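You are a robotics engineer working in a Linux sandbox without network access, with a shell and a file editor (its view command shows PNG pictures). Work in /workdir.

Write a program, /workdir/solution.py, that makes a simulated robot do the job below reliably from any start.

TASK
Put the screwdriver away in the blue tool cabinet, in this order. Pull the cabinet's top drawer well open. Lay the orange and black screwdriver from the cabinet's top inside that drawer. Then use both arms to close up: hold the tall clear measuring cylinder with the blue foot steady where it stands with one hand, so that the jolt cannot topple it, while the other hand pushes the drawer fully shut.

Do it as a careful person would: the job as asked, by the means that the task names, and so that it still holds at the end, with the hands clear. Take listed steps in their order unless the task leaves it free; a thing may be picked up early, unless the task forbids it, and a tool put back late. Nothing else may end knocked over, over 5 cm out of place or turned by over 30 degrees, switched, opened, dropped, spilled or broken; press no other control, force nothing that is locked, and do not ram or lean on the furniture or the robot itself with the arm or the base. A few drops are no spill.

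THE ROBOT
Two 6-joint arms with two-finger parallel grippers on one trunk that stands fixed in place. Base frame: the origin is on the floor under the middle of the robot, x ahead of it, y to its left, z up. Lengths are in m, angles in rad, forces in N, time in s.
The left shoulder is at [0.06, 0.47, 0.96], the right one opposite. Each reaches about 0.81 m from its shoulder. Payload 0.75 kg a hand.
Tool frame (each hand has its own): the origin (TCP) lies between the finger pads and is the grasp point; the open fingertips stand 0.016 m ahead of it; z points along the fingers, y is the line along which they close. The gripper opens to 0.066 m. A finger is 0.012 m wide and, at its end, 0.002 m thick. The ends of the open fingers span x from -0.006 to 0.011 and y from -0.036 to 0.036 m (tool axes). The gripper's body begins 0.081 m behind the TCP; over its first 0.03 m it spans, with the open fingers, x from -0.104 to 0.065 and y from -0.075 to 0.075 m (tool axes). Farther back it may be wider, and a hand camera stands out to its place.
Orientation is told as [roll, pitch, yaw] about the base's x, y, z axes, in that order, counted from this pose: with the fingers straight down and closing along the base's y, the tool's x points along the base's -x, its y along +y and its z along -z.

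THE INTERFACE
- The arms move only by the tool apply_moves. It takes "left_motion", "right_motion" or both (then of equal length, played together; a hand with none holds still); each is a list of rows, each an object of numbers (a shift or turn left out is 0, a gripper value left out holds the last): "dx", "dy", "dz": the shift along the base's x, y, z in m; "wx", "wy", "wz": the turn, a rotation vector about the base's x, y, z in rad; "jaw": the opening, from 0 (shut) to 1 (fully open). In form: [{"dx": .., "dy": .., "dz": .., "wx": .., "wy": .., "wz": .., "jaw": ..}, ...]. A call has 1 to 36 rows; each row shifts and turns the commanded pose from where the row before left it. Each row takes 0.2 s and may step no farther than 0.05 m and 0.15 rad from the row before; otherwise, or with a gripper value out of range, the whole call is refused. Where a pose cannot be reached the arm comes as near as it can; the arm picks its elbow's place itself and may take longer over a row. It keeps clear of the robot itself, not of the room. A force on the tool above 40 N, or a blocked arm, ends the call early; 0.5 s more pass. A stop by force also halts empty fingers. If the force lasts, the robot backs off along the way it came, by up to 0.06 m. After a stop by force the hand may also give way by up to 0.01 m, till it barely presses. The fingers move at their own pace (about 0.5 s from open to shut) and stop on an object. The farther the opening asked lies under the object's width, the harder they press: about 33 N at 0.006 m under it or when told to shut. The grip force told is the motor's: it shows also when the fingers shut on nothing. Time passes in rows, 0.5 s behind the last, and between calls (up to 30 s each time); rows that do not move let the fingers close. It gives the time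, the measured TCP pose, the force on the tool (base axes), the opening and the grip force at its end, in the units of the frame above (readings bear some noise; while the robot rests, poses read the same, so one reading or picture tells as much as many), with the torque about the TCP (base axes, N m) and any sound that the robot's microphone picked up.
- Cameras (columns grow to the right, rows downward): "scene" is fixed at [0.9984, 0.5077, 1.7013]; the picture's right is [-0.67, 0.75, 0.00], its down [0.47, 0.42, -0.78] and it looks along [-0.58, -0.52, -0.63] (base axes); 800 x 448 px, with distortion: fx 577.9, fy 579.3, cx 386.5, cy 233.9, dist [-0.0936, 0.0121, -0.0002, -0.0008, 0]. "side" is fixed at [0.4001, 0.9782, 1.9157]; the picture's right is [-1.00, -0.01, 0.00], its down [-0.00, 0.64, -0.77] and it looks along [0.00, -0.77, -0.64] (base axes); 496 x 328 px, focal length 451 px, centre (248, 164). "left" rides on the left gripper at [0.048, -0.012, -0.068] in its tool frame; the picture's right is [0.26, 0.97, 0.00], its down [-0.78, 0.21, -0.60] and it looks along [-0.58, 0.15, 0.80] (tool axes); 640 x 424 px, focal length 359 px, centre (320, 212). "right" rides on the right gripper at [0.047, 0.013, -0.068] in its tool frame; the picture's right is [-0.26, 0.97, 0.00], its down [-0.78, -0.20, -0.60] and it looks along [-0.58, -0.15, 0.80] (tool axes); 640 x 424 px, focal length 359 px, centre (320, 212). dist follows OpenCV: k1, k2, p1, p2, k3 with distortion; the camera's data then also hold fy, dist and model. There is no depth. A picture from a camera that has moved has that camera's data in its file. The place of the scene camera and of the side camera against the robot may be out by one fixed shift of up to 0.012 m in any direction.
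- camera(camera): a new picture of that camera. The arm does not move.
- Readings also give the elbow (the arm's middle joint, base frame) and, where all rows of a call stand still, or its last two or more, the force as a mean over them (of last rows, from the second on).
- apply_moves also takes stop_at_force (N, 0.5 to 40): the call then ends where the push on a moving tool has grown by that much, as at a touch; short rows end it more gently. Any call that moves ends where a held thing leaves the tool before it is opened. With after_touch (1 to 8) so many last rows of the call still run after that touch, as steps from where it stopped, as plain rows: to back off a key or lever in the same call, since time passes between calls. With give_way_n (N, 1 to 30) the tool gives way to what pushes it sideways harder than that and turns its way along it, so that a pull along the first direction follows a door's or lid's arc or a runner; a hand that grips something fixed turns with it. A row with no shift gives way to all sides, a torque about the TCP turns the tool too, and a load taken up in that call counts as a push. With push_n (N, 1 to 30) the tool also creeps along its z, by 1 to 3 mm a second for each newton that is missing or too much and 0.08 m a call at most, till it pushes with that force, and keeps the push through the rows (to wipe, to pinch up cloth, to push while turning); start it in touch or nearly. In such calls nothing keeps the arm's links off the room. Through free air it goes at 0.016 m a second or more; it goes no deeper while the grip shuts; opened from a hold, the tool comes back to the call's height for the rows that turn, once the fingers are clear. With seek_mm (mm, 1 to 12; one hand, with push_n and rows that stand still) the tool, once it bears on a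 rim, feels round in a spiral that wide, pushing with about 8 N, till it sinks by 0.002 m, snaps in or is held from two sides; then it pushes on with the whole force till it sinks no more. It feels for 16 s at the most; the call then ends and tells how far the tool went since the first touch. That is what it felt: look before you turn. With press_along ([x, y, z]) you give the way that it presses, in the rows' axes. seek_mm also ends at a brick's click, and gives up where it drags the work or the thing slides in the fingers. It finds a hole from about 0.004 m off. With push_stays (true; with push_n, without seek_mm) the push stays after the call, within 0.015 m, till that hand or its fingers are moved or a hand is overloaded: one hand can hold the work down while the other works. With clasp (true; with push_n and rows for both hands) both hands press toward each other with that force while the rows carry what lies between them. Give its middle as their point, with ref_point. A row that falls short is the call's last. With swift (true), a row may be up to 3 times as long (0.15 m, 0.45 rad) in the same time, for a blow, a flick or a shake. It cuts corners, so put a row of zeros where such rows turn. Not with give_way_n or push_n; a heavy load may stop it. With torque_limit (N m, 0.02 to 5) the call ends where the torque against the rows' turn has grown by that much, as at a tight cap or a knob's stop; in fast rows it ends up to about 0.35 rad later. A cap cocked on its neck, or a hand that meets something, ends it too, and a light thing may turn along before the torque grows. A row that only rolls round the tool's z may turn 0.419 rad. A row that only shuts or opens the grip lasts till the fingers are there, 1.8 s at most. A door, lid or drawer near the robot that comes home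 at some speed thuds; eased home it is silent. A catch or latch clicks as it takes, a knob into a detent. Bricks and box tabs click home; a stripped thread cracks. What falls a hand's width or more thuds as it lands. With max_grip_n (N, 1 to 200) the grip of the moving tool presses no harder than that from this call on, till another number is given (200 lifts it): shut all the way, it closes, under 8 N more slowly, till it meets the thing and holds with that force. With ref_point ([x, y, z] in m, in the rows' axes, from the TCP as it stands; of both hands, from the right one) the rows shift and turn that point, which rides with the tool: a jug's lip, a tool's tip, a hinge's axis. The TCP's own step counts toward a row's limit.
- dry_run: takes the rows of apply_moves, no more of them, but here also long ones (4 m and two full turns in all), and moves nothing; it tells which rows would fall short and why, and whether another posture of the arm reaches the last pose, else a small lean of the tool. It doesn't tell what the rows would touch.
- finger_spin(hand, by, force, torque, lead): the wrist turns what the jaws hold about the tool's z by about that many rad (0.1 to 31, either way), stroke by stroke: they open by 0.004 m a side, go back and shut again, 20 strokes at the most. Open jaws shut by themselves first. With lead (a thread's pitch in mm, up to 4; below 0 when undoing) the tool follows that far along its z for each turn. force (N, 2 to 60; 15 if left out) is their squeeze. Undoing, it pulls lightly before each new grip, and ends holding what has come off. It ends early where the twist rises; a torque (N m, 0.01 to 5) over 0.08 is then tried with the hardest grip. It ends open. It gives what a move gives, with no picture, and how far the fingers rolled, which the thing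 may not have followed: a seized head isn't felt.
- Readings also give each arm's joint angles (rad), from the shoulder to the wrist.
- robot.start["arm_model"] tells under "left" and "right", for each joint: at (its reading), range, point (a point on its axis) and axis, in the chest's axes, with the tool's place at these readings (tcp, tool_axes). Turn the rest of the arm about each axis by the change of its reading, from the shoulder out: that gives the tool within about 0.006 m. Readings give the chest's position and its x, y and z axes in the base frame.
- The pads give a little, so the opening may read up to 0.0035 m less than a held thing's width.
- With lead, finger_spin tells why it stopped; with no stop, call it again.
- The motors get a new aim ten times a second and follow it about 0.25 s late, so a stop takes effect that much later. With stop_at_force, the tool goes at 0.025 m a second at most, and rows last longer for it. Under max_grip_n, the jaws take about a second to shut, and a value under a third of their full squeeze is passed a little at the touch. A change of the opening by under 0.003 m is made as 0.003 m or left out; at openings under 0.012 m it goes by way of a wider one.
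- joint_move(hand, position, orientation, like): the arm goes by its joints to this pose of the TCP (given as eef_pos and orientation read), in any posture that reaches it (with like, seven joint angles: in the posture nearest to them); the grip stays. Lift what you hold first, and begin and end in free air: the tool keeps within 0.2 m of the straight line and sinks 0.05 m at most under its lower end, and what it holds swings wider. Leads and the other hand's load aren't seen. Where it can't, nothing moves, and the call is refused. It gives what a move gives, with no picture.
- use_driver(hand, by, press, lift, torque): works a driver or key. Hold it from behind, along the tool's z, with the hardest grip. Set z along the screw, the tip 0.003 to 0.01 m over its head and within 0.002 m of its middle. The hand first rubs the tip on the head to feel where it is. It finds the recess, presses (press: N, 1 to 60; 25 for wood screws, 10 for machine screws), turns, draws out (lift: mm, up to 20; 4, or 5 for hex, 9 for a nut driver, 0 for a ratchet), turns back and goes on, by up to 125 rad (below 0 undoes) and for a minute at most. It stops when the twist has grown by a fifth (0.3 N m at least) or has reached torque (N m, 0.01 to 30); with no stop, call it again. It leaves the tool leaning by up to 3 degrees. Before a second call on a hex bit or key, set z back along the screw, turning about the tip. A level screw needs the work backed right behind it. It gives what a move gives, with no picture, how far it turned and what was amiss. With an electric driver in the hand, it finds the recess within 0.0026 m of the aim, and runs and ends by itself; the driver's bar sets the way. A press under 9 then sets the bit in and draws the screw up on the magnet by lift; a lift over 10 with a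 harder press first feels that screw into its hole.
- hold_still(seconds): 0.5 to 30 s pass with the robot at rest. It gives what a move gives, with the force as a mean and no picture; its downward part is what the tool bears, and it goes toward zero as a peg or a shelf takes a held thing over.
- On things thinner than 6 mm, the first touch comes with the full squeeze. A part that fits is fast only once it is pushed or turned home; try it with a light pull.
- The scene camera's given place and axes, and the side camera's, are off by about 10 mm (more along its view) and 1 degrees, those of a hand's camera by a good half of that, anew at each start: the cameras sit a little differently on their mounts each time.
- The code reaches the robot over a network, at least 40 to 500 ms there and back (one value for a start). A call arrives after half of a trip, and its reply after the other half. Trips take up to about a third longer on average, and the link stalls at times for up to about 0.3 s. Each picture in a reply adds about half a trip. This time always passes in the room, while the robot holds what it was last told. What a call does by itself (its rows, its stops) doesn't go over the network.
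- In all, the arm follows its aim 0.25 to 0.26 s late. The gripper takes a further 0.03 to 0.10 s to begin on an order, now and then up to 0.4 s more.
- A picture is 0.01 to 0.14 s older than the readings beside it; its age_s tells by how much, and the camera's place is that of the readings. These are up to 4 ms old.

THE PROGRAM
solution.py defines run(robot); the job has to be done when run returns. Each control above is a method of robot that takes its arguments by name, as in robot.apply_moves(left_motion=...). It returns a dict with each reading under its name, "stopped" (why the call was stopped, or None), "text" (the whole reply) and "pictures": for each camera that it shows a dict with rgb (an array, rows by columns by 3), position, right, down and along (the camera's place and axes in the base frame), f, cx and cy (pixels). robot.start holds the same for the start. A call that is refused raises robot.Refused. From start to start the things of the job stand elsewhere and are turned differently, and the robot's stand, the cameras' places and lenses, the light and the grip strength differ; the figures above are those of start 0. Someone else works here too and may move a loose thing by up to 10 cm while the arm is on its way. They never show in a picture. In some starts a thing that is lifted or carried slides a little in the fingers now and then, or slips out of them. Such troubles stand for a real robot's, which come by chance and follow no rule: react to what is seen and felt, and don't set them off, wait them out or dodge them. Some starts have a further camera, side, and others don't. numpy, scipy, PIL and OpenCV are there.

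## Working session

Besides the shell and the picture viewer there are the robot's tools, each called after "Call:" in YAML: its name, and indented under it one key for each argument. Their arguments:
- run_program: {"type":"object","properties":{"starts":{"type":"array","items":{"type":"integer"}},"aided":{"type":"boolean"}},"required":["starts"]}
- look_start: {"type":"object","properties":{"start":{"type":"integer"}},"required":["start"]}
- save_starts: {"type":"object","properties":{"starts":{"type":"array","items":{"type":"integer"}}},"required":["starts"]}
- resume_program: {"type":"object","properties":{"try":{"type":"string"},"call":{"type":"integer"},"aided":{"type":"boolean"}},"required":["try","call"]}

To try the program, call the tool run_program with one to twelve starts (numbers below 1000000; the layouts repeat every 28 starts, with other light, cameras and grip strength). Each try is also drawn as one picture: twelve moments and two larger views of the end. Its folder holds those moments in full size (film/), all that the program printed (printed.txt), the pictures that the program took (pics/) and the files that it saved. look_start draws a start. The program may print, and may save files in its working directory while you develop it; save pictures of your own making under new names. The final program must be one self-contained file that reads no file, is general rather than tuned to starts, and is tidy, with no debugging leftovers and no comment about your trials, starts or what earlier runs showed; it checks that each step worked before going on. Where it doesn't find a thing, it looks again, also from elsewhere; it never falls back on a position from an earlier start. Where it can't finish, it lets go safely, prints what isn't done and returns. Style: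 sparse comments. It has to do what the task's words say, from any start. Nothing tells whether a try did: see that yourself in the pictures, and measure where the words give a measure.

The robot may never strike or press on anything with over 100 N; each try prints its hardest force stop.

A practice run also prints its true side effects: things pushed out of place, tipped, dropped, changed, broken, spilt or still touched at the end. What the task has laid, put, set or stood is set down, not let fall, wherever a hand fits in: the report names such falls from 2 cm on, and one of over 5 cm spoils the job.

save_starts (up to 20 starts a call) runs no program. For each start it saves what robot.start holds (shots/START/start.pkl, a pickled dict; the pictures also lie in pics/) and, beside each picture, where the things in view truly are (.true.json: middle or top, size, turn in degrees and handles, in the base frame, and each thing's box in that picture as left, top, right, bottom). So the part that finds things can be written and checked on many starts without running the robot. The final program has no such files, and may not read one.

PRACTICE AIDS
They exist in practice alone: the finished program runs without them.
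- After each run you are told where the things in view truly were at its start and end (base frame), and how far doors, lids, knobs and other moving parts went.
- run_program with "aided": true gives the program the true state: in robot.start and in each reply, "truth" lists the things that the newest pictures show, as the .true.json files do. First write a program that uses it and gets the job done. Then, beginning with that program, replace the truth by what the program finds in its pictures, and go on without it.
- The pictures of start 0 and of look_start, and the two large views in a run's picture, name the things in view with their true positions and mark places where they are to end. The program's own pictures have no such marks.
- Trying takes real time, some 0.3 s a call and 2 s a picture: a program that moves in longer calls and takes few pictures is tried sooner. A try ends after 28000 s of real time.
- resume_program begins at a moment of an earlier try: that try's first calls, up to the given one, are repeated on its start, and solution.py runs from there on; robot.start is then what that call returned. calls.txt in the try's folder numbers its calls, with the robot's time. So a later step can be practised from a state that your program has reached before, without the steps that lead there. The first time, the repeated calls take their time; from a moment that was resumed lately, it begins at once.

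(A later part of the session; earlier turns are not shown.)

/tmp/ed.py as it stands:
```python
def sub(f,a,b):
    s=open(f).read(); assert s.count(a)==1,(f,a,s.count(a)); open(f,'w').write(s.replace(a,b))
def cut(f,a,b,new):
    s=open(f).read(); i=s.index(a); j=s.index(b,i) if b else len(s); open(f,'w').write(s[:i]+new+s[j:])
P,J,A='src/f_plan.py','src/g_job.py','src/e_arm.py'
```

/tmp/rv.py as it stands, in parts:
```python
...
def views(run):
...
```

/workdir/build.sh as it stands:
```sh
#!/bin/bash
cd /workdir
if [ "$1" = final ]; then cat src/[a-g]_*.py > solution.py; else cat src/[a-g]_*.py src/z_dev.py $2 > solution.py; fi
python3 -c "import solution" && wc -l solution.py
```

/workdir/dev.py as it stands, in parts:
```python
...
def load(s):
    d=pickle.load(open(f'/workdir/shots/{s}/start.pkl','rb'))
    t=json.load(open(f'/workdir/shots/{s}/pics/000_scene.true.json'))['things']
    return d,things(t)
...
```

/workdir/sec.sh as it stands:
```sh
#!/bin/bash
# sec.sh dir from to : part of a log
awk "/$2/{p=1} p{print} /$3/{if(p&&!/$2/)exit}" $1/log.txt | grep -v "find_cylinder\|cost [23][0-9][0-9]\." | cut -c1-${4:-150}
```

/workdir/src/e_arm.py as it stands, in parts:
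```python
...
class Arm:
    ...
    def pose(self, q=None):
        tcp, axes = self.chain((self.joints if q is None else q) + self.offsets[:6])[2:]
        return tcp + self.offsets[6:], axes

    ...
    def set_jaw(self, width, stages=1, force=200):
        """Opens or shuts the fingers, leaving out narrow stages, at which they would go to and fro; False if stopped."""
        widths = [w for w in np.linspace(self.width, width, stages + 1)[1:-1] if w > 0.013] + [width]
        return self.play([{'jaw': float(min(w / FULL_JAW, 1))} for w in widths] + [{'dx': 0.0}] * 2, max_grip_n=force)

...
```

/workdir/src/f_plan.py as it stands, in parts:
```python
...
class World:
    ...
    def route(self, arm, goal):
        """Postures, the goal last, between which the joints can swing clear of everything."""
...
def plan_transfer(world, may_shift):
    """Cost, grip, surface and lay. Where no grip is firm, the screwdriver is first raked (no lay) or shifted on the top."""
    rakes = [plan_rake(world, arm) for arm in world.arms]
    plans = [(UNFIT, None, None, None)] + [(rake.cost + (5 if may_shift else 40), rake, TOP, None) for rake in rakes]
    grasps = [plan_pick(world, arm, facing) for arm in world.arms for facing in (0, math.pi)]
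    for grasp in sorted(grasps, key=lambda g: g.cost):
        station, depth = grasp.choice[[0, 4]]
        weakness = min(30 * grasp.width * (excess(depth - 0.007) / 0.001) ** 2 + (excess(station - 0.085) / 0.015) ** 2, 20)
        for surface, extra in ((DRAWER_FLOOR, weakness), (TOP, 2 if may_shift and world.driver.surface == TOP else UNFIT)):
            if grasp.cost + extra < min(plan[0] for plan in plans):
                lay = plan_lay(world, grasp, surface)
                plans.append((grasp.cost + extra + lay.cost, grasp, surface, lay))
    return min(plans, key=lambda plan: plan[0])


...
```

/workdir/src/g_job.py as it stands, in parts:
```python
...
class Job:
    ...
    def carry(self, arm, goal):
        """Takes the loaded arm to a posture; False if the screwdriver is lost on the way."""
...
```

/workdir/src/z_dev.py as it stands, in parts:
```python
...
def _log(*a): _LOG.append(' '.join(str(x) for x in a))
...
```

Call:
run_program:
  starts: [199,208,222,206,205,210,220,198]

```text
start 199: the program ran to its end; ended at 174 s after 114 calls; force stops 0; side effects: none; picture: runs/019_start199/film.png
truly, at the start (base frame, m): top tool cabinet drawer middle [0.708, -0.142, 0.872], slid to 0.0 (shut 0.0, open 0.375); cross screwdriver middle [0.667, -0.03, 0.975], turned 45.0 degrees; 250 ml measuring cylinder middle [0.735, -0.336, 1.09], turned -23.0 degrees
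truly, at the end (base frame, m): top tool cabinet drawer middle [0.708, -0.142, 0.872], slid to -0.0 (shut 0.0, open 0.375); cross screwdriver middle [0.704, -0.17, 0.867], turned 72.0 degrees; 250 ml measuring cylinder middle [0.734, -0.339, 1.09], turned -24.0 degrees
truly, parts that move: top tool cabinet drawer slides from 0 (shut) to 375 (open) mm: 0 at the start, 0 to 309.3 on the way, -0 at the end; second tool cabinet drawer slides from 0 (shut) to 375 (open) mm: 0 at the start, 0 to 0 on the way, 0 at the end; third tool cabinet drawer slides from 0 (shut) to 375 (open) mm: 0 at the start, 0 to 0 on the way, 0 at the end; fourth tool cabinet drawer slides from 0 (shut) to 375 (open) mm: 0 at the start, 0 to 0 on the way, 0 at the end
Done: the screwdriver lies in the shut top drawer, and the cylinder stands.

start 208: the program ran to its end; ended at 201 s after 143 calls; force stops 0; side effects: none; picture: runs/019_start208/film.png
truly, at the start (base frame, m): top tool cabinet drawer middle [0.637, -0.001, 0.872], slid to 0.0 (shut 0.0, open 0.375); cross screwdriver middle [0.617, -0.116, 0.975], turned 130.0 degrees; 250 ml measuring cylinder middle [0.537, -0.294, 1.09], turned 49.0 degrees
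truly, at the end (base frame, m): top tool cabinet drawer middle [0.637, -0.001, 0.872], slid to -0.0 (shut 0.0, open 0.375); cross screwdriver middle [0.528, -0.148, 0.867], turned 169.0 degrees; 250 ml measuring cylinder middle [0.536, -0.295, 1.09], turned 49.0 degrees
truly, parts that move: top tool cabinet drawer slides from 0 (shut) to 375 (open) mm: 0 at the start, 0 to 310.7 on the way, -0 at the end; second tool cabinet drawer slides from 0 (shut) to 375 (open) mm: 0 at the start, 0 to 0 on the way, 0 at the end; third tool cabinet drawer slides from 0 (shut) to 375 (open) mm: 0 at the start, 0 to 0 on the way, 0 at the end; fourth tool cabinet drawer slides from 0 (shut) to 375 (open) mm: 0 at the start, 0 to 0 on the way, 0 at the end
Done: the screwdriver lies in the shut top drawer, and the cylinder stands.

start 222: the program ran to its end; ended at 226 s after 139 calls; force stops 0; side effects: none; picture: runs/019_start222/film.png
truly, at the start (base frame, m): top tool cabinet drawer middle [0.743, -0.036, 0.872], slid to 0.0 (shut 0.0, open 0.375); cross screwdriver middle [0.651, -0.092, 0.975], turned 116.0 degrees; 250 ml measuring cylinder middle [0.662, -0.277, 1.09], turned -121.0 degrees
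truly, at the end (base frame, m): top tool cabinet drawer middle [0.743, -0.036, 0.872], slid to -0.0 (shut 0.0, open 0.375); cross screwdriver middle [0.66, -0.168, 0.865], turned 90.0 degrees; 250 ml measuring cylinder middle [0.662, -0.277, 1.09], turned -121.0 degrees
truly, parts that move: top tool cabinet drawer slides from 0 (shut) to 375 (open) mm: 0 at the start, 0 to 307.9 on the way, -0 at the end; second tool cabinet drawer slides from 0 (shut) to 375 (open) mm: 0 at the start, 0 to 0 on the way, 0 at the end; third tool cabinet drawer slides from 0 (shut) to 375 (open) mm: 0 at the start, 0 to 0 on the way, 0 at the end; fourth tool cabinet drawer slides from 0 (shut) to 375 (open) mm: 0 at the start, 0 to 0 on the way, 0 at the end
Done: the screwdriver lies in the shut top drawer, and the cylinder stands.

start 206: the program ran to its end; ended at 164 s after 117 calls; force stops 1, the hardest at 40 N; side effects: none; picture: runs/019_start206/film.png
truly, at the start (base frame, m): top tool cabinet drawer middle [0.708, -0.142, 0.872], slid to 0.0 (shut 0.0, open 0.375); cross screwdriver middle [0.699, -0.146, 0.975], turned 89.0 degrees; 250 ml measuring cylinder middle [0.545, -0.339, 1.09], turned 4.0 degrees
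truly, at the end (base frame, m): top tool cabinet drawer middle [0.708, -0.142, 0.872], slid to -0.0 (shut 0.0, open 0.375); cross screwdriver middle [0.644, -0.252, 0.867], turned 75.0 degrees; 250 ml measuring cylinder middle [0.544, -0.338, 1.09], turned 4.0 degrees
truly, parts that move: top tool cabinet drawer slides from 0 (shut) to 375 (open) mm: 0 at the start, 0 to 305.8 on the way, -0 at the end; second tool cabinet drawer slides from 0 (shut) to 375 (open) mm: 0 at the start, 0 to 0 on the way, 0 at the end; third tool cabinet drawer slides from 0 (shut) to 375 (open) mm: 0 at the start, 0 to 0 on the way, 0 at the end; fourth tool cabinet drawer slides from 0 (shut) to 375 (open) mm: 0 at the start, 0 to 0 on the way, 0 at the end
Done: the screwdriver lies in the shut top drawer, and the cylinder stands.

start 205: the program ran to its end; ended at 179 s after 120 calls; force stops 0; side effects: none; picture: runs/019_start205/film.png
truly, at the start (base frame, m): top tool cabinet drawer middle [0.708, -0.001, 0.872], slid to 0.0 (shut 0.0, open 0.375); cross screwdriver middle [0.612, 0.03, 0.975], turned -140.0 degrees; 250 ml measuring cylinder middle [0.59, -0.146, 1.09], turned 133.0 degrees
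truly, at the end (base frame, m): top tool cabinet drawer middle [0.708, -0.001, 0.872], slid to -0.0 (shut 0.0, open 0.375); cross screwdriver middle [0.695, -0.045, 0.867], turned -127.0 degrees; 250 ml measuring cylinder middle [0.591, -0.148, 1.09], turned 133.0 degrees
truly, parts that move: top tool cabinet drawer slides from 0 (shut) to 375 (open) mm: 0 at the start, 0 to 309.1 on the way, -0 at the end; second tool cabinet drawer slides from 0 (shut) to 375 (open) mm: 0 at the start, 0 to 0 on the way, 0 at the end; third tool cabinet drawer slides from 0 (shut) to 375 (open) mm: 0 at the start, 0 to 0 on the way, 0 at the end; fourth tool cabinet drawer slides from 0 (shut) to 375 (open) mm: 0 at the start, 0 to 0 on the way, 0 at the end
Done: the screwdriver lies in the shut top drawer, and the cylinder stands.

start 210: the program ran to its end; ended at 173 s after 124 calls; force stops 0; side effects: none; picture: runs/019_start210/film.png
truly, at the start (base frame, m): top tool cabinet drawer middle [0.708, -0.072, 0.872], slid to 0.0 (shut 0.0, open 0.375); cross screwdriver middle [0.749, -0.207, 0.975], turned 153.0 degrees; 250 ml measuring cylinder middle [0.677, -0.385, 1.09], turned -17.0 degrees
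truly, at the end (base frame, m): top tool cabinet drawer middle [0.708, -0.072, 0.872], slid to -0.0 (shut 0.0, open 0.375); cross screwdriver middle [0.636, -0.204, 0.867], turned 179.0 degrees; 250 ml measuring cylinder middle [0.677, -0.386, 1.09], turned -19.0 degrees
truly, parts that move: top tool cabinet drawer slides from 0 (shut) to 375 (open) mm: 0 at the start, 0 to 307.6 on the way, -0 at the end; second tool cabinet drawer slides from 0 (shut) to 375 (open) mm: 0 at the start, 0 to 0 on the way, 0 at the end; third tool cabinet drawer slides from 0 (shut) to 375 (open) mm: 0 at the start, 0 to 0 on the way, 0 at the end; fourth tool cabinet drawer slides from 0 (shut) to 375 (open) mm: 0 at the start, 0 to 0 on the way, 0 at the end
Done: the screwdriver lies in the shut top drawer, and the cylinder stands.

start 220: the program ran to its end; ended at 181 s after 130 calls; force stops 0; side effects: none; picture: runs/019_start220/film.png
truly, at the start (base frame, m): top tool cabinet drawer middle [0.708, -0.072, 0.872], slid to 0.0 (shut 0.0, open 0.375); cross screwdriver middle [0.624, -0.042, 0.975], turned -148.0 degrees; 250 ml measuring cylinder middle [0.613, -0.244, 1.09], turned 90.0 degrees
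truly, at the end (base frame, m): top tool cabinet drawer middle [0.708, -0.072, 0.872], slid to -0.0 (shut 0.0, open 0.375); cross screwdriver middle [0.617, -0.201, 0.86], turned -173.0 degrees; 250 ml measuring cylinder middle [0.613, -0.247, 1.09], turned 90.0 degrees
truly, parts that move: top tool cabinet drawer slides from 0 (shut) to 375 (open) mm: 0 at the start, 0 to 308.6 on the way, -0 at the end; second tool cabinet drawer slides from 0 (shut) to 375 (open) mm: 0 at the start, 0 to 0 on the way, 0 at the end; third tool cabinet drawer slides from 0 (shut) to 375 (open) mm: 0 at the start, 0 to 0 on the way, 0 at the end; fourth tool cabinet drawer slides from 0 (shut) to 375 (open) mm: 0 at the start, 0 to 0 on the way, 0 at the end
Done: the screwdriver lies in the shut top drawer, and the cylinder stands.

start 198: the program ran to its end; ended at 169 s after 129 calls; force stops 0; side effects: none; picture: runs/019_start198/film.png
truly, at the start (base frame, m): top tool cabinet drawer middle [0.637, -0.001, 0.872], slid to 0.0 (shut 0.0, open 0.375); cross screwdriver middle [0.624, -0.068, 0.975], turned 139.0 degrees; 250 ml measuring cylinder middle [0.544, -0.318, 1.09], turned -119.0 degrees
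truly, at the end (base frame, m): top tool cabinet drawer middle [0.637, -0.001, 0.872], slid to -0.0 (shut 0.0, open 0.375); cross screwdriver middle [0.526, -0.154, 0.867], turned 162.0 degrees; 250 ml measuring cylinder middle [0.544, -0.319, 1.09], turned -119.0 degrees
truly, parts that move: top tool cabinet drawer slides from 0 (shut) to 375 (open) mm: 0 at the start, 0 to 307.9 on the way, -0 at the end; second tool cabinet drawer slides from 0 (shut) to 375 (open) mm: 0 at the start, 0 to 0 on the way, 0 at the end; third tool cabinet drawer slides from 0 (shut) to 375 (open) mm: 0 at the start, 0 to 0 on the way, 0 at the end; fourth tool cabinet drawer slides from 0 (shut) to 375 (open) mm: 0 at the start, 0 to 0 on the way, 0 at the end
Done: the screwdriver lies in the shut top drawer, and the cylinder stands.
```

```bash
cd /workdir; for d in runs/019_*; do echo -n "${d:5} "; grep -h "<< approach_driver\|<< pick_driver\|<< lay_driver\|<< rake" $d/log.txt | sed 's/<< approach_driver //; s/ tcp.*//; s/<< pick_driver/ P/; s/<< lay_driver/ L/' | tr '\n' ' ' | tr -s ' '; echo; done | cut -c1-260; ./sec.sh runs/019_start220 '>> pick_driver' '>> close_up' 125 | grep -v error | tail -42; ls runs/019_start220/film
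```

```text
019_start198 right cost 3.6 [ 0.075 0.182 -0.729 0. 0.004 0.035] P True L True 
019_start199 right cost 1.8 [-0.02 -0.646 0.247 3.142 0.005 0.036] P True L True 
019_start205 left cost 4.5 [0.075 0.157 0.708 0. 0.007 0.033] P True L True 
019_start206 right cost 4.5 [ 0.075 -0.403 -0.767 0. 0.006 0.036] P True L True 
019_start208 right cost 3.0 [ 0.075 0.146 -0.558 0. 0.004 0.034] P True L True 
019_start210 right cost 3.8 [ 0.075 0.573 -0.667 0. 0.004 0.036] P True L True 
019_start220 None right cost 4.3 [0.075 0.6 0.578 3.142 0.008 0.035] P True L True 
019_start222 << rake_driver True right cost 1.6 [-0.02 -0.254 -0.324 0. 0.006 0.036] P True L True 
>> pick_driver
 62 t  82.8 apply r n 7 [0.6398, -0.1104, 0.9899] F [-27.1, -22.7, -6.9] w 0.0409 0.1 
        miss [1.9 0.6 3.1] deg 0.6 touch q [ 0.7   0.86  0.65 -0.58  1.04  0.02]
 63 t  84.2 apply r n 4 [0.6409, -0.1095, 0.9883] F [-8.5, -6.1, 6.9] w 0.0406 0.0 
        sink from 14.0 to 12.1
 64 t  86.1 apply r n 4 [0.6405, -0.109, 0.9814] F [-23.7, -20.1, -3.4] w 0.0152 0.1 
 65 t  87.6 apply r n 4 [0.6406, -0.1089, 0.9813] F [-20.7, -16.3, 2.6] w 0.0152 0.0 
        sink from 8.4 to 7.4
 66 t  89.0 apply r n 3 [0.6418, -0.1089, 0.9802] F [2.9, 4.3, 7.2] w 0.0047 33.3 
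 67 t  90.7 apply r n 5 [0.591, -0.151, 1.0137] F [20.2, 18.0, 2.4] w 0.005 33.1 
        carry miss [ 0.2  0.3 -1.4] dq [ 0.     0.002  0.002 -0.001 -0.004  0.001] q [ 0.7   0.55  1.14 -0.65  0.91  0.13]
<< pick_driver True
>> lay_driver
 68 t  93.1 apply r n 6 [0.563, -0.1111, 1.0518] F [7.4, 7.1, -4.2] w 0.005 33.0 
        carry miss [ 1.4 -1.1  2.8] dq [-0.002  0.004 -0.017  0.004  0.014 -0.006] q [ 0.78  0.51  1.09 -0.67  0.96  0.31]
 69 t  96.5 apply r n14 [0.4095, -0.0209, 1.0355] F [13.0, 23.1, 3.6] w 0.005 33.3 
        carry miss [-2.6 -0.3 -3. ] dq [ 0.002 -0.004  0.014  0.006 -0.005  0.007] q [ 1.09  0.48  1.11 -0.6   1.21  1.26]
 70 t  98.2 apply r n 5 [0.3605, -0.0154, 1.0221] F [10.5, 23.1, 1.3] w 0.005 33.1 
        carry miss [-1.2  0.5  1.8] dq [ 0.004  0.    -0.005 -0.004  0.007 -0.009] q [ 1.18  0.48  1.13 -0.57  1.32  1.25]
 71 t 100.0 apply r n 5 [0.3783, 0.017, 0.9551] F [-10.8, -22.8, -3.3] w 0.005 33.4 
        carry miss [3.1 1.1 2.5] dq [-0.003  0.003 -0.01  -0.005 -0.002  0.007] q [ 1.17  0.65  1.06 -0.59  1.22  1.32]
 72 t 101.7 apply r n 5 [0.3741, 0.0156, 0.8828] F [2.7, 5.3, 5.1] w 0.005 33.1 
        carry miss [-0.2 -0.3 -0.9] dq [-0.     0.001  0.     0.001  0.001 -0.003] q [ 1.18  0.72  1.18 -0.63  1.08  1.43]
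 73 t 103.2 apply r n 4 [0.3738, 0.014, 0.8732] F [-8.1, -20.3, 7.7] w 0.005 33.4 
        sink from 20.1 to 9.3
 74 t 106.1 apply r n 5 [0.3738, 0.0142, 0.8735] F [-2.7, -7.0, -0.5] w 0.0279 0.0 
 75 t 108.2 apply r n 7 [0.3603, 0.0159, 0.9207] F [0.4, -3.7, -8.1] w 0.0279 0.1 
        miss [-2.3  1.1  1.3] deg 0.5  q [ 1.2   0.66  1.15 -0.6   1.17  1.38]
 76 t 109.8 apply r n 5 [0.3594, 0.0162, 1.0192] F [-9.4, -25.2, -8.3] w 0.0279 0.1 
        miss [-0.7  0.7 -1. ] deg 0.2  q [ 1.2   0.62  0.89 -0.56  1.42  1.2 ]
<< lay_driver True
    find_driver [0.449 0.03 ] yaw -171.7 z 0.852 m 2.38
>> close_up
00_0s.png
01_17s.png
02_40s.png
03_57s.png
04_64s.png
05_75s.png
06_97s.png
07_110s.png
08_123s.png
09_136s.png
10_164s.png
11_181s.png
```

```bash
cd /workdir; cat > /tmp/t22.py <<'E'
import sys; sys.path.insert(0,'/tmp')
exec(open('/tmp/rv.py').read())
tags,get,cab=views('runs/019_start220'); t=[t for t in tags if int(t[:3])>76 and t[4:]=='right'][0]; v=get(t); print(t)
a=v.bgr; b=cv2.imread('runs/019_start220/film/08_123s.png'); b=cv2.resize(b,(int(b.shape[1]*424/b.shape[0]),424))
cv2.imwrite('/tmp/m.png',np.hstack([a,b]))
E
python3 /tmp/t22.py; python3 - <<'E'
import json,glob
for s in (0,24,26):
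    f=glob.glob(f'/workdir/shots/{s}/**/*scene.true.json',recursive=True)[0]
    d=json.load(open(f)); d=d if isinstance(d,list) else d.get('things',d)
    print([x for x in d if 'screw' in str(x)][:1])
E
./sec.sh runs/019_start222 '>> rake_driver' '>> approach' 125 | grep -v error; grep find_driver runs/019_start222/log.txt
```

```text
079_right
[{'name': 'cross screwdriver', 'centre': [0.624, -0.101, 0.975], 'size': [0.204, 0.034, 0.031], 'yaw': 45.0, 'tilt': 0, 'foot_top_z': [0.96, 0.991], 'handles': [[0.584, -0.141, 0.975]], 'box': [257, 284, 280, 381]}]
[{'name': 'cross screwdriver', 'centre': [0.624, -0.042, 0.975], 'size': [0.204, 0.034, 0.031], 'yaw': -148.0, 'tilt': 0, 'foot_top_z': [0.96, 0.991], 'handles': [[0.672, -0.012, 0.975]], 'box': [286, 291, 322, 358]}]
[{'name': 'cross screwdriver', 'centre': [0.651, -0.092, 0.975], 'size': [0.204, 0.034, 0.031], 'yaw': 116.0, 'tilt': 0, 'foot_top_z': [0.96, 0.991], 'handles': [[0.676, -0.143, 0.975]], 'box': [237, 201, 269, 257]}]
>> rake_driver
 40 t  70.6 apply r n 3 [0.3586, -0.2899, 1.2778] F [-3.6, -0.6, -7.4] w 0.0 23.9 
 41 t  72.6 joint r n 0 [0.6307, -0.1414, 1.0758] F [-19.8, -14.5, -7.6] w 0.0 23.6 
 42 t  75.3 apply r n 9 [0.6841, -0.1278, 1.0288] F [-21.5, -16.8, -2.8] w 0.0 23.6 
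        miss [ 1.1 -0.3  0.2] deg 0.2  q [ 0.6   0.75  0.86 -0.64  0.6   0.67]
 43 t  76.8 apply r n 3 [0.6858, -0.1277, 1.0101] F [4.5, 4.9, 6.1] w 0.0 23.5 
        miss [-0.3 -0.9 -2.5] deg 0.5 touch q [ 0.59  0.77  0.89 -0.66  0.56  0.7 ]
 44 t  78.5 apply r n 4 [0.6859, -0.1279, 1.0072] F [-7.5, -6.3, 2.0] w 0.0 23.8 
        sink from 1.5 to -1.3
 45 t  81.1 apply r n 8 [0.6338, -0.1414, 1.0068] F [2.2, 1.2, -7.1] w 0.0 23.8 
        miss [-1.5  0.2  3.3] deg 0.6 touch q [ 0.6   0.71  0.83 -0.33  0.96  0.43]
 46 t  83.0 apply r n 5 [0.628, -0.1443, 1.0563] F [-27.6, -19.6, -12.3] w 0.0 23.6 
        miss [-2.5  1.6 -0.1] deg 0.6  q [ 0.6   0.71  0.65 -0.3   1.14  0.37]
 47 t  85.1 joint r n 0 [0.3693, -0.2995, 1.2712] F [10.4, 8.4, 14.1] w 0.0 23.9 
<< rake_driver True
    find_driver [ 0.62  -0.146] yaw 73.9 z 0.96 m 3.05
    plan_rake right cost 1.2 [-0.03   0.025 -0.3    0.555  0.06 ] tcp [ 0.636 -0.17   0.991]
    plan_lay right cost 2.1 [ 0.093  0.162  1.407 -0.264] tcp [0.446 0.039 0.872]
    plan_lay right cost 1.6 [-0.138  0.203  1.129 -0.327] tcp [ 0.58  -0.154  0.979]
    plan_lay right cost 0.7 [ 0.076  0.19   1.496 -0.164] tcp [ 0.437 -0.015  0.874]
>> approach_driver
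    find_driver [ 0.673 -0.14 ] yaw 114.8 z 0.96 m 1.99
    find_driver [ 0.62  -0.146] yaw 73.9 z 0.96 m 3.05
    find_driver [ 0.62  -0.144] yaw 73.9 z 0.96 m 2.88
    find_driver [ 0.619 -0.145] yaw 73.9 z 0.96 m 2.74
    find_driver [ 0.438 -0.004] yaw 86.4 z 0.852 m 2.76
```

View /tmp/m.png

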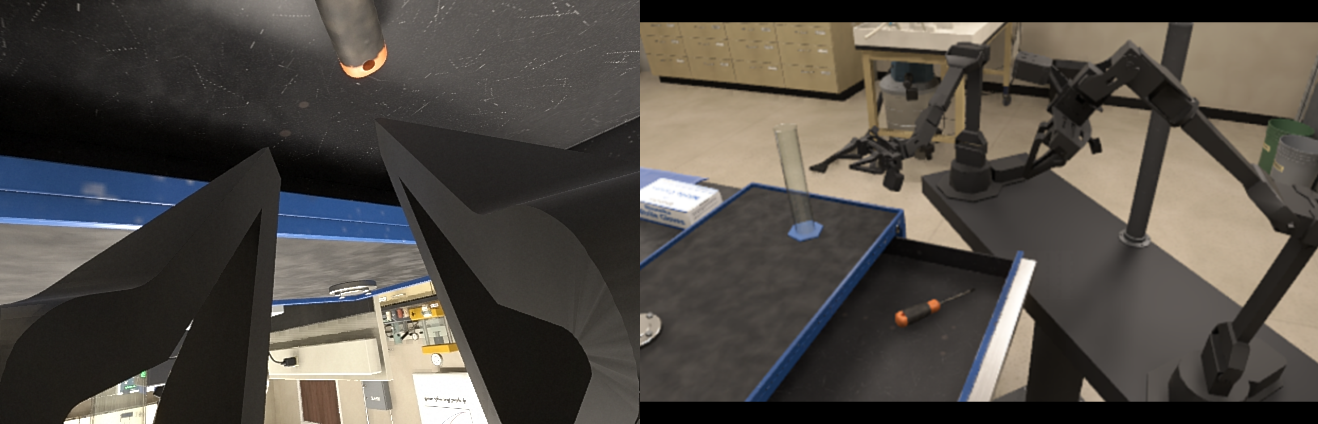

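```bash
cd /workdir; python3 - <<'E'
exec(open('/tmp/ed.py').read())
sub(P,"(5 if may_shift else 40)","(7 if may_shift else 40)")
E
cat > /tmp/slip.py <<'E'

_lay, _S = Job.lay_driver, [0]
def _slip(self, lay):
    if not _S[0]:
        _S[0] = 1; arm = lay.arm
        legs = self.world.route(arm, lay.postures[0])
        k = int(abs(self.robot.start['right_eef_pos'][1]) * 1e4) % 3
        goals = legs if k == 0 else legs[:-1] + [(arm.joints + legs[0]) / 2] * (len(legs) == 1) if k == 1 else legs + [lay.postures[1]]
        for goal in goals: self.carry(arm, goal)
        _log('SLIP', k, arm.pose()[0]); arm.set_jaw(arm.width + 0.02); arm.set_jaw(0)
    return _lay(self, lay)
Job.lay_driver = _slip
E
./build.sh dev /tmp/slip.py
```

```text
1568 solution.py
```

Call:
run_program:
  starts: [224,227,230,233,236,240]

```text
start 224: the program ran to its end; ended at 226 s after 169 calls; force stops 0; side effects: none; picture: runs/020_start224/film.png
truly, at the start (base frame, m): top tool cabinet drawer middle [0.779, -0.072, 0.872], slid to 0.0 (shut 0.0, open 0.375); cross screwdriver middle [0.624, -0.101, 0.975], turned 45.0 degrees; 250 ml measuring cylinder middle [0.682, -0.185, 1.09], turned 0.0 degrees
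truly, at the end (base frame, m): top tool cabinet drawer middle [0.779, -0.072, 0.872], slid to -0.0 (shut 0.0, open 0.375); cross screwdriver middle [0.738, -0.212, 0.867], turned 33.0 degrees; 250 ml measuring cylinder middle [0.683, -0.187, 1.09], turned -1.0 degrees
truly, parts that move: top tool cabinet drawer slides from 0 (shut) to 375 (open) mm: 0 at the start, 0 to 308.6 on the way, -0 at the end; second tool cabinet drawer slides from 0 (shut) to 375 (open) mm: 0 at the start, 0 to 0 on the way, 0 at the end; third tool cabinet drawer slides from 0 (shut) to 375 (open) mm: 0 at the start, 0 to 0 on the way, 0 at the end; fourth tool cabinet drawer slides from 0 (shut) to 375 (open) mm: 0 at the start, 0 to 0 on the way, 0 at the end
Done: the screwdriver lies in the shut top drawer, and the cylinder stands.

start 227: the program ran to its end; ended at 252 s after 157 calls; force stops 0; side effects: none; picture: runs/020_start227/film.png
truly, at the start (base frame, m): top tool cabinet drawer middle [0.708, -0.142, 0.872], slid to 0.0 (shut 0.0, open 0.375); cross screwdriver middle [0.667, -0.03, 0.975], turned 45.0 degrees; 250 ml measuring cylinder middle [0.735, -0.336, 1.09], turned -23.0 degrees
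truly, at the end (base frame, m): top tool cabinet drawer middle [0.708, -0.142, 0.872], slid to -0.0 (shut 0.0, open 0.375); 250 ml measuring cylinder middle [0.734, -0.338, 1.09], turned -24.0 degrees
truly, parts that move: top tool cabinet drawer slides from 0 (shut) to 375 (open) mm: 0 at the start, 0 to 309.3 on the way, -0 at the end; second tool cabinet drawer slides from 0 (shut) to 375 (open) mm: 0 at the start, 0 to 0 on the way, 0 at the end; third tool cabinet drawer slides from 0 (shut) to 375 (open) mm: 0 at the start, 0 to 0 on the way, 0 at the end; fourth tool cabinet drawer slides from 0 (shut) to 375 (open) mm: 0 at the start, 0 to 0 on the way, 0 at the end
Done: the screwdriver lies in the shut top drawer, and the cylinder stands.

start 230: the program ran to its end; ended at 194 s after 153 calls; force stops 0; side effects: none; picture: runs/020_start230/film.png
truly, at the start (base frame, m): top tool cabinet drawer middle [0.708, -0.142, 0.872], slid to 0.0 (shut 0.0, open 0.375); cross screwdriver middle [0.642, -0.18, 0.975], turned -179.0 degrees; 250 ml measuring cylinder middle [0.621, -0.409, 1.09], turned 24.0 degrees
truly, at the end (base frame, m): top tool cabinet drawer middle [0.708, -0.142, 0.872], slid to -0.0 (shut 0.0, open 0.375); cross screwdriver middle [0.61, -0.271, 0.867], turned 177.0 degrees; 250 ml measuring cylinder middle [0.62, -0.408, 1.09], turned 24.0 degrees
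truly, parts that move: top tool cabinet drawer slides from 0 (shut) to 375 (open) mm: 0 at the start, 0 to 308.6 on the way, -0 at the end; second tool cabinet drawer slides from 0 (shut) to 375 (open) mm: 0 at the start, 0 to 0 on the way, 0 at the end; third tool cabinet drawer slides from 0 (shut) to 375 (open) mm: 0 at the start, 0 to 0 on the way, 0 at the end; fourth tool cabinet drawer slides from 0 (shut) to 375 (open) mm: 0 at the start, 0 to 0 on the way, 0 at the end
Done: the screwdriver lies in the shut top drawer, and the cylinder stands.

start 233: the program ran to its end; ended at 246 s after 178 calls; force stops 0; side effects: none; picture: runs/020_start233/film.png
truly, at the start (base frame, m): top tool cabinet drawer middle [0.708, -0.001, 0.872], slid to 0.0 (shut 0.0, open 0.375); cross screwdriver middle [0.612, 0.03, 0.975], turned -140.0 degrees; 250 ml measuring cylinder middle [0.59, -0.146, 1.09], turned 133.0 degrees
truly, at the end (base frame, m): top tool cabinet drawer middle [0.708, -0.001, 0.872], slid to -0.0 (shut 0.0, open 0.375); cross screwdriver middle [0.77, 0.023, 0.86], turned -180.0 degrees; 250 ml measuring cylinder middle [0.591, -0.148, 1.09], turned 133.0 degrees
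truly, parts that move: top tool cabinet drawer slides from 0 (shut) to 375 (open) mm: 0 at the start, 0 to 306.6 on the way, -0 at the end; second tool cabinet drawer slides from 0 (shut) to 375 (open) mm: 0 at the start, 0 to 0 on the way, 0 at the end; third tool cabinet drawer slides from 0 (shut) to 375 (open) mm: 0 at the start, 0 to 0 on the way, 0 at the end; fourth tool cabinet drawer slides from 0 (shut) to 375 (open) mm: 0 at the start, 0 to 0 on the way, 0 at the end
Done: the screwdriver lies in the shut top drawer, and the cylinder stands.

start 236: the program ran to its end; ended at 318 s after 314 calls; force stops 0; side effects: screwdriver was dropped, not set down; picture: runs/020_start236/film.png
truly, at the start (base frame, m): top tool cabinet drawer middle [0.637, -0.001, 0.872], slid to 0.0 (shut 0.0, open 0.375); cross screwdriver middle [0.617, -0.116, 0.975], turned 130.0 degrees; 250 ml measuring cylinder middle [0.537, -0.294, 1.09], turned 49.0 degrees
truly, at the end (base frame, m): top tool cabinet drawer middle [0.637, -0.001, 0.872], slid to -0.0 (shut 0.0, open 0.375); cross screwdriver middle [0.489, -0.233, 0.863], turned 138.0 degrees; 250 ml measuring cylinder middle [0.537, -0.294, 1.09], turned 49.0 degrees
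truly, parts that move: top tool cabinet drawer slides from 0 (shut) to 375 (open) mm: 0 at the start, 0 to 310 on the way, -0 at the end; second tool cabinet drawer slides from 0 (shut) to 375 (open) mm: 0 at the start, 0 to 0 on the way, 0 at the end; third tool cabinet drawer slides from 0 (shut) to 375 (open) mm: 0 at the start, 0 to 0 on the way, 0 at the end; fourth tool cabinet drawer slides from 0 (shut) to 375 (open) mm: 0 at the start, 0 to 0 on the way, 0 at the end
The screwdriver slipped into the drawer and could not be laid down anew.
Done: the screwdriver lies in the shut top drawer, and the cylinder stands.

start 240: the program ran to its end; ended at 223 s after 150 calls; force stops 7, the hardest at 40 N; side effects: none; picture: runs/020_start240/film.png
truly, at the start (base frame, m): top tool cabinet drawer middle [0.637, 0.07, 0.872], slid to 0.0 (shut 0.0, open 0.375); cross screwdriver middle [0.61, 0.107, 0.975], turned -91.0 degrees; 250 ml measuring cylinder middle [0.572, -0.218, 1.09], turned -112.0 degrees
truly, at the end (base frame, m): top tool cabinet drawer middle [0.637, 0.07, 0.872], slid to -0.0 (shut 0.0, open 0.375); cross screwdriver middle [0.599, -0.059, 0.867], turned -146.0 degrees; 250 ml measuring cylinder middle [0.572, -0.218, 1.09], turned -111.0 degrees
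truly, parts that move: top tool cabinet drawer slides from 0 (shut) to 375 (open) mm: 0 at the start, 0 to 311.4 on the way, -0 at the end; second tool cabinet drawer slides from 0 (shut) to 375 (open) mm: 0 at the start, 0 to 0 on the way, 0 at the end; third tool cabinet drawer slides from 0 (shut) to 375 (open) mm: 0 at the start, 0 to 0 on the way, 0 at the end; fourth tool cabinet drawer slides from 0 (shut) to 375 (open) mm: 0 at the start, 0 to 0 on the way, 0 at the end
Done: the screwdriver lies in the shut top drawer, and the cylinder stands.
```

```bash
cd /workdir; for s in 227 236 240 233; do echo "== $s"; grep -h "SLIP\|<< approach_driver\|<< pick_driver\|<< lay_driver\|<< rake\|find_driver" runs/020_start$s/log.txt | sed 's/<< approach_driver //; s/<< pick_driver/ P/; s/<< lay_driver/ L/; s/find_driver//' | tr -s ' ' | awk '/SLIP/{p=1} p' | head -24 | cut -c1-110; done; grep -B1 -A1 STOP runs/020_start240/log.txt | cut -c1-120 | head -30
```

```text
== 227
SLIP 1 [ 0.471 -0.039 1.025]
 L False
 [ 0.601 -0.011] yaw 132.7 z 0.852 m 1.25
 [ 0.587 -0.018] yaw 133.9 z 0.852 m 1.07
 None
None
 [ 0.584 -0.021] yaw 130.7 z 0.852 m 1.30
 [ 0.584 -0.022] yaw 131.8 z 0.852 m 1.29
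 [ 0.586 -0.019] yaw 131.8 z 0.852 m 0.91
left cost 0.6 [ 0.006 0.72 -0.026 3.142 0.004 0.036] tcp [ 0.58 -0.013 0.87 ]
 P True
 L True
 [ 0.413 -0.031] yaw 71.0 z 0.852 m 1.34
== 236
SLIP 0 [0.274 0.027 1.018]
 L False
 [ 0.312 -0.056] yaw 140.0 z 0.852 m 2.22
 [ 0.296 -0.074] yaw 138.3 z 0.852 m 1.09
None
 [ 0.297 -0.065] yaw 136.0 z 0.852 m 0.97
 [ 0.3 -0.06] yaw 138.9 z 0.852 m 1.25
 [ 0.301 -0.064] yaw 139.1 z 0.852 m 1.14
None
 [ 0.303 -0.059] yaw 139.7 z 0.852 m 1.64
 [ 0.301 -0.059] yaw 138.9 z 0.852 m 1.36
 [ 0.299 -0.065] yaw 137.1 z 0.852 m 1.24
None
 [ 0.303 -0.059] yaw 139.7 z 0.852 m 1.43
 [ 0.301 -0.059] yaw 139.1 z 0.852 m 1.39
 [ 0.299 -0.064] yaw 137.4 z 0.852 m 1.19
None
 [ 0.303 -0.06 ] yaw 139.4 z 0.852 m 1.46
 [ 0.3 -0.059] yaw 139.1 z 0.852 m 1.29
 [ 0.299 -0.064] yaw 137.7 z 0.852 m 1.22
None
 [ 0.303 -0.059] yaw 139.7 z 0.852 m 1.37
 [ 0.301 -0.059] yaw 139.1 z 0.852 m 1.40
 [ 0.299 -0.064] yaw 138.0 z 0.852 m 1.19
== 240
SLIP 2 [0.442 0.2 0.95 ]
 L False
 [0.395 0.171] yaw -151.1 z 0.852 m 1.98
 [0.395 0.17 ] yaw -151.4 z 0.852 m 2.22
 [0.393 0.17 ] yaw -150.9 z 0.852 m 1.85
left cost 0.0 [0.005 0.028 0.011 3.142 0.003 0.036] tcp [0.388 0.168 0.87 ]
 P True
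 L True
 [0.424 0.186] yaw -144.1 z 0.852 m 2.13
== 233
SLIP 0 [0.466 0.218 1.021]
 L False
 [0.585 0.048] yaw 156.7 z 0.852 m 1.36
 [0.587 0.044] yaw 155.9 z 0.852 m 2.20
 [0.587 0.046] yaw 157.0 z 0.852 m 1.10
left cost 1.4 [0.045 0.599 0.024 0. 0.005 0.033] tcp [0.544 0.064 0.869]
 P True
 L False
 [0.598 0.111] yaw 156.3 z 0.852 m 3.45
 [0.597 0.111] yaw 156.0 z 0.852 m 3.12
 [0.598 0.113] yaw 156.6 z 0.852 m 2.65
left cost 0.5 [ 0.005 0.611 -0.092 0. 0.004 0.036] tcp [0.591 0.115 0.87 ]
 P True
 L True
 [0.612 0.24 ] yaw -178.3 z 0.852 m 3.14
 53 t  81.6 apply l n 7 [0.6082, 0.153, 0.9746] F [1.9, 0.2, 7.8] w 0.0327 33.1 
 54 t  82.9 apply l n 5 [0.6012, 0.1551, 0.9807] F [-26.8, 13.0, -8.5] w 0.0327 32.9 STOP stopped in row 3 (left hand): 
 55 t  84.1 apply l n 5 [0.5963, 0.1568, 0.9882] F [-25.5, 12.0, -4.6] w 0.0327 32.6 STOP stopped in row 3 (left hand): 
 56 t  85.5 apply l n 4 [0.5923, 0.159, 0.9907] F [-25.2, 12.2, -7.3] w 0.033 33.5 STOP stopped in row 3 (left hand): th
 57 t  86.8 apply l n 4 [0.5883, 0.1621, 0.9967] F [-25.3, 12.5, -7.2] w 0.0333 32.6 STOP stopped in row 3 (left hand): 
 58 t  88.1 apply l n 4 [0.5839, 0.1669, 1.0018] F [-23.9, 11.3, -7.4] w 0.0333 32.8 STOP stopped in row 3 (left hand): 
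 59 t  89.5 apply l n 4 [0.578, 0.1693, 1.0063] F [-22.7, 10.3, -6.6] w 0.0336 33.2 STOP stopped in row 3 (left hand): t
 60 t  90.9 apply l n 4 [0.577, 0.1722, 1.0091] F [-1.5, 1.2, 1.9] w 0.0336 33.1 STOP stopped in row 4 (left hand): the 
 61 t  92.5 apply l n 4 [0.5572, 0.1765, 1.0176] F [17.3, -6.8, 3.8] w 0.0336 33.5 
```

```bash
cd /workdir; awk '/>> pick_driver/{n++} n==2{print} /<< lay_driver/{if(n==2)exit}' runs/020_start233/log.txt | cut -c1-125; tail -1 runs/020_start236/log.txt; grep -n "plan_lay\|plan_rake" runs/020_start236/log.txt | sed -n 8,14p | cut -c1-120; python3 - <<'E'
import cv2,glob,numpy as np
f=sorted(glob.glob('/workdir/runs/020_start227/film/*.png')); print([x[-12:] for x in f])
ims=[cv2.resize(cv2.imread(f[k]),(480,300)) for k in (8,9,10)]
f=sorted(glob.glob('/workdir/runs/020_start236/film/*.png'))
ims2=[cv2.resize(cv2.imread(f[k]),(480,300)) for k in (3,4,6)]
cv2.imwrite('/tmp/m.png',np.vstack([np.hstack(ims),np.hstack(ims2)]))
E
```

```text
>> pick_driver
 92 t 125.6 apply l n 7 [0.5436, 0.0642, 0.8681] F [-17.5, 15.2, 2.4] w 0.057 0.1 
        miss [-1.9 -1.9 -1.6] deg 0.7 touch q [-0.76  0.74  1.21  0.3   0.65  2.6 ]
 93 t 127.1 apply l n 4 [0.5438, 0.0635, 0.8658] F [2.1, -2.2, 4.4] w 0.057 0.0 
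        sink from 2.8 to 0.9
 94 t 129.5 apply l n 6 [0.545, 0.0651, 0.8647] F [3.7, -2.7, 4.4] w 0.0255 26.5 
 95 t 131.0 apply l n 4 [0.5421, 0.0647, 0.8953] F [-2.1, 1.4, -10.9] w 0.0253 26.8 
        carry miss [-2.3  0.1 -4. ] dq [-0.002  0.001  0.009 -0.    -0.003  0.007] q [-0.76  0.7   1.18  0.28  0.72  2.66]
<< pick_driver True
>> lay_driver
 96 t 133.6 apply l n14 [0.5811, 0.1646, 0.9553] F [-2.2, 1.3, -1.5] w 0.0 20.4 STOP stopped in row 7 (left hand): the held t
        carry miss [ -15.5 -105.9  -63.4] dq [-0.144  0.143 -0.029 -0.057 -0.139  0.109] q [-0.61  0.56  1.21  0.34  0.87  2.
 97 t 135.5 apply l n 5 [0.5815, 0.165, 0.9555] F [5.9, -2.1, 2.5] w 0.048 0.1 
 98 t 137.4 apply l n 6 [0.5701, 0.1667, 0.9975] F [-1.1, 0.8, -8.6] w 0.048 0.1 
        miss [-1.1 -0.9 -4.2] deg 0.5  q [-0.62  0.5   1.16  0.32  0.98  2.58]
 99 t 138.5 apply l n 2 [0.5694, 0.1663, 1.019] F [-1.2, 1.6, -9.6] w 0.048 0.1 
        miss [-0.8 -0.8 -1.8] deg 0.2  q [-0.63  0.5   1.1   0.31  1.05  2.6 ]
<< lay_driver False
cabinet [0.521 0.115] 135.52 shut {'scene': np.float64(1.734723475976807e-17), 'side': np.float64(-0.010999999999999992)}
111:    plan_lay left cost 0.6 [0.079 0.111 1.507 0.   ] tcp [0.392 0.17  0.869]
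126:    plan_rake left cost 108.8 [-0.022  0.016 -0.3    0.525  0.06 ] tcp [ 0.314 -0.096  0.883]
127:    plan_rake right cost 223.9 [ 0.012  0.015 -0.3    0.7    0.057] tcp [ 0.299 -0.046  0.883]
128:    plan_lay left cost 0.4 [ 0.079  0.186  1.508 -0.013] tcp [0.339 0.112 0.873]
145:    plan_rake left cost 103.5 [-0.016  0.025 -0.3    0.7    0.06 ] tcp [ 0.318 -0.094  0.883]
146:    plan_rake right cost 237.2 [-0.005  0.004 -0.3    0.672  0.054] tcp [ 0.309 -0.059  0.883]
147:    plan_lay left cost 0.4 [0.079 0.101 3.233 0.018] tcp [0.319 0.091 0.869]
['lm/00_0s.png', 'm/01_23s.png', 'm/02_47s.png', 'm/03_59s.png', 'm/04_78s.png', '/05_101s.png', '/06_122s.png', '/07_143s.png', '/08_172s.png', '/09_184s.png', '/10_227s.png', '/11_252s.png']
```

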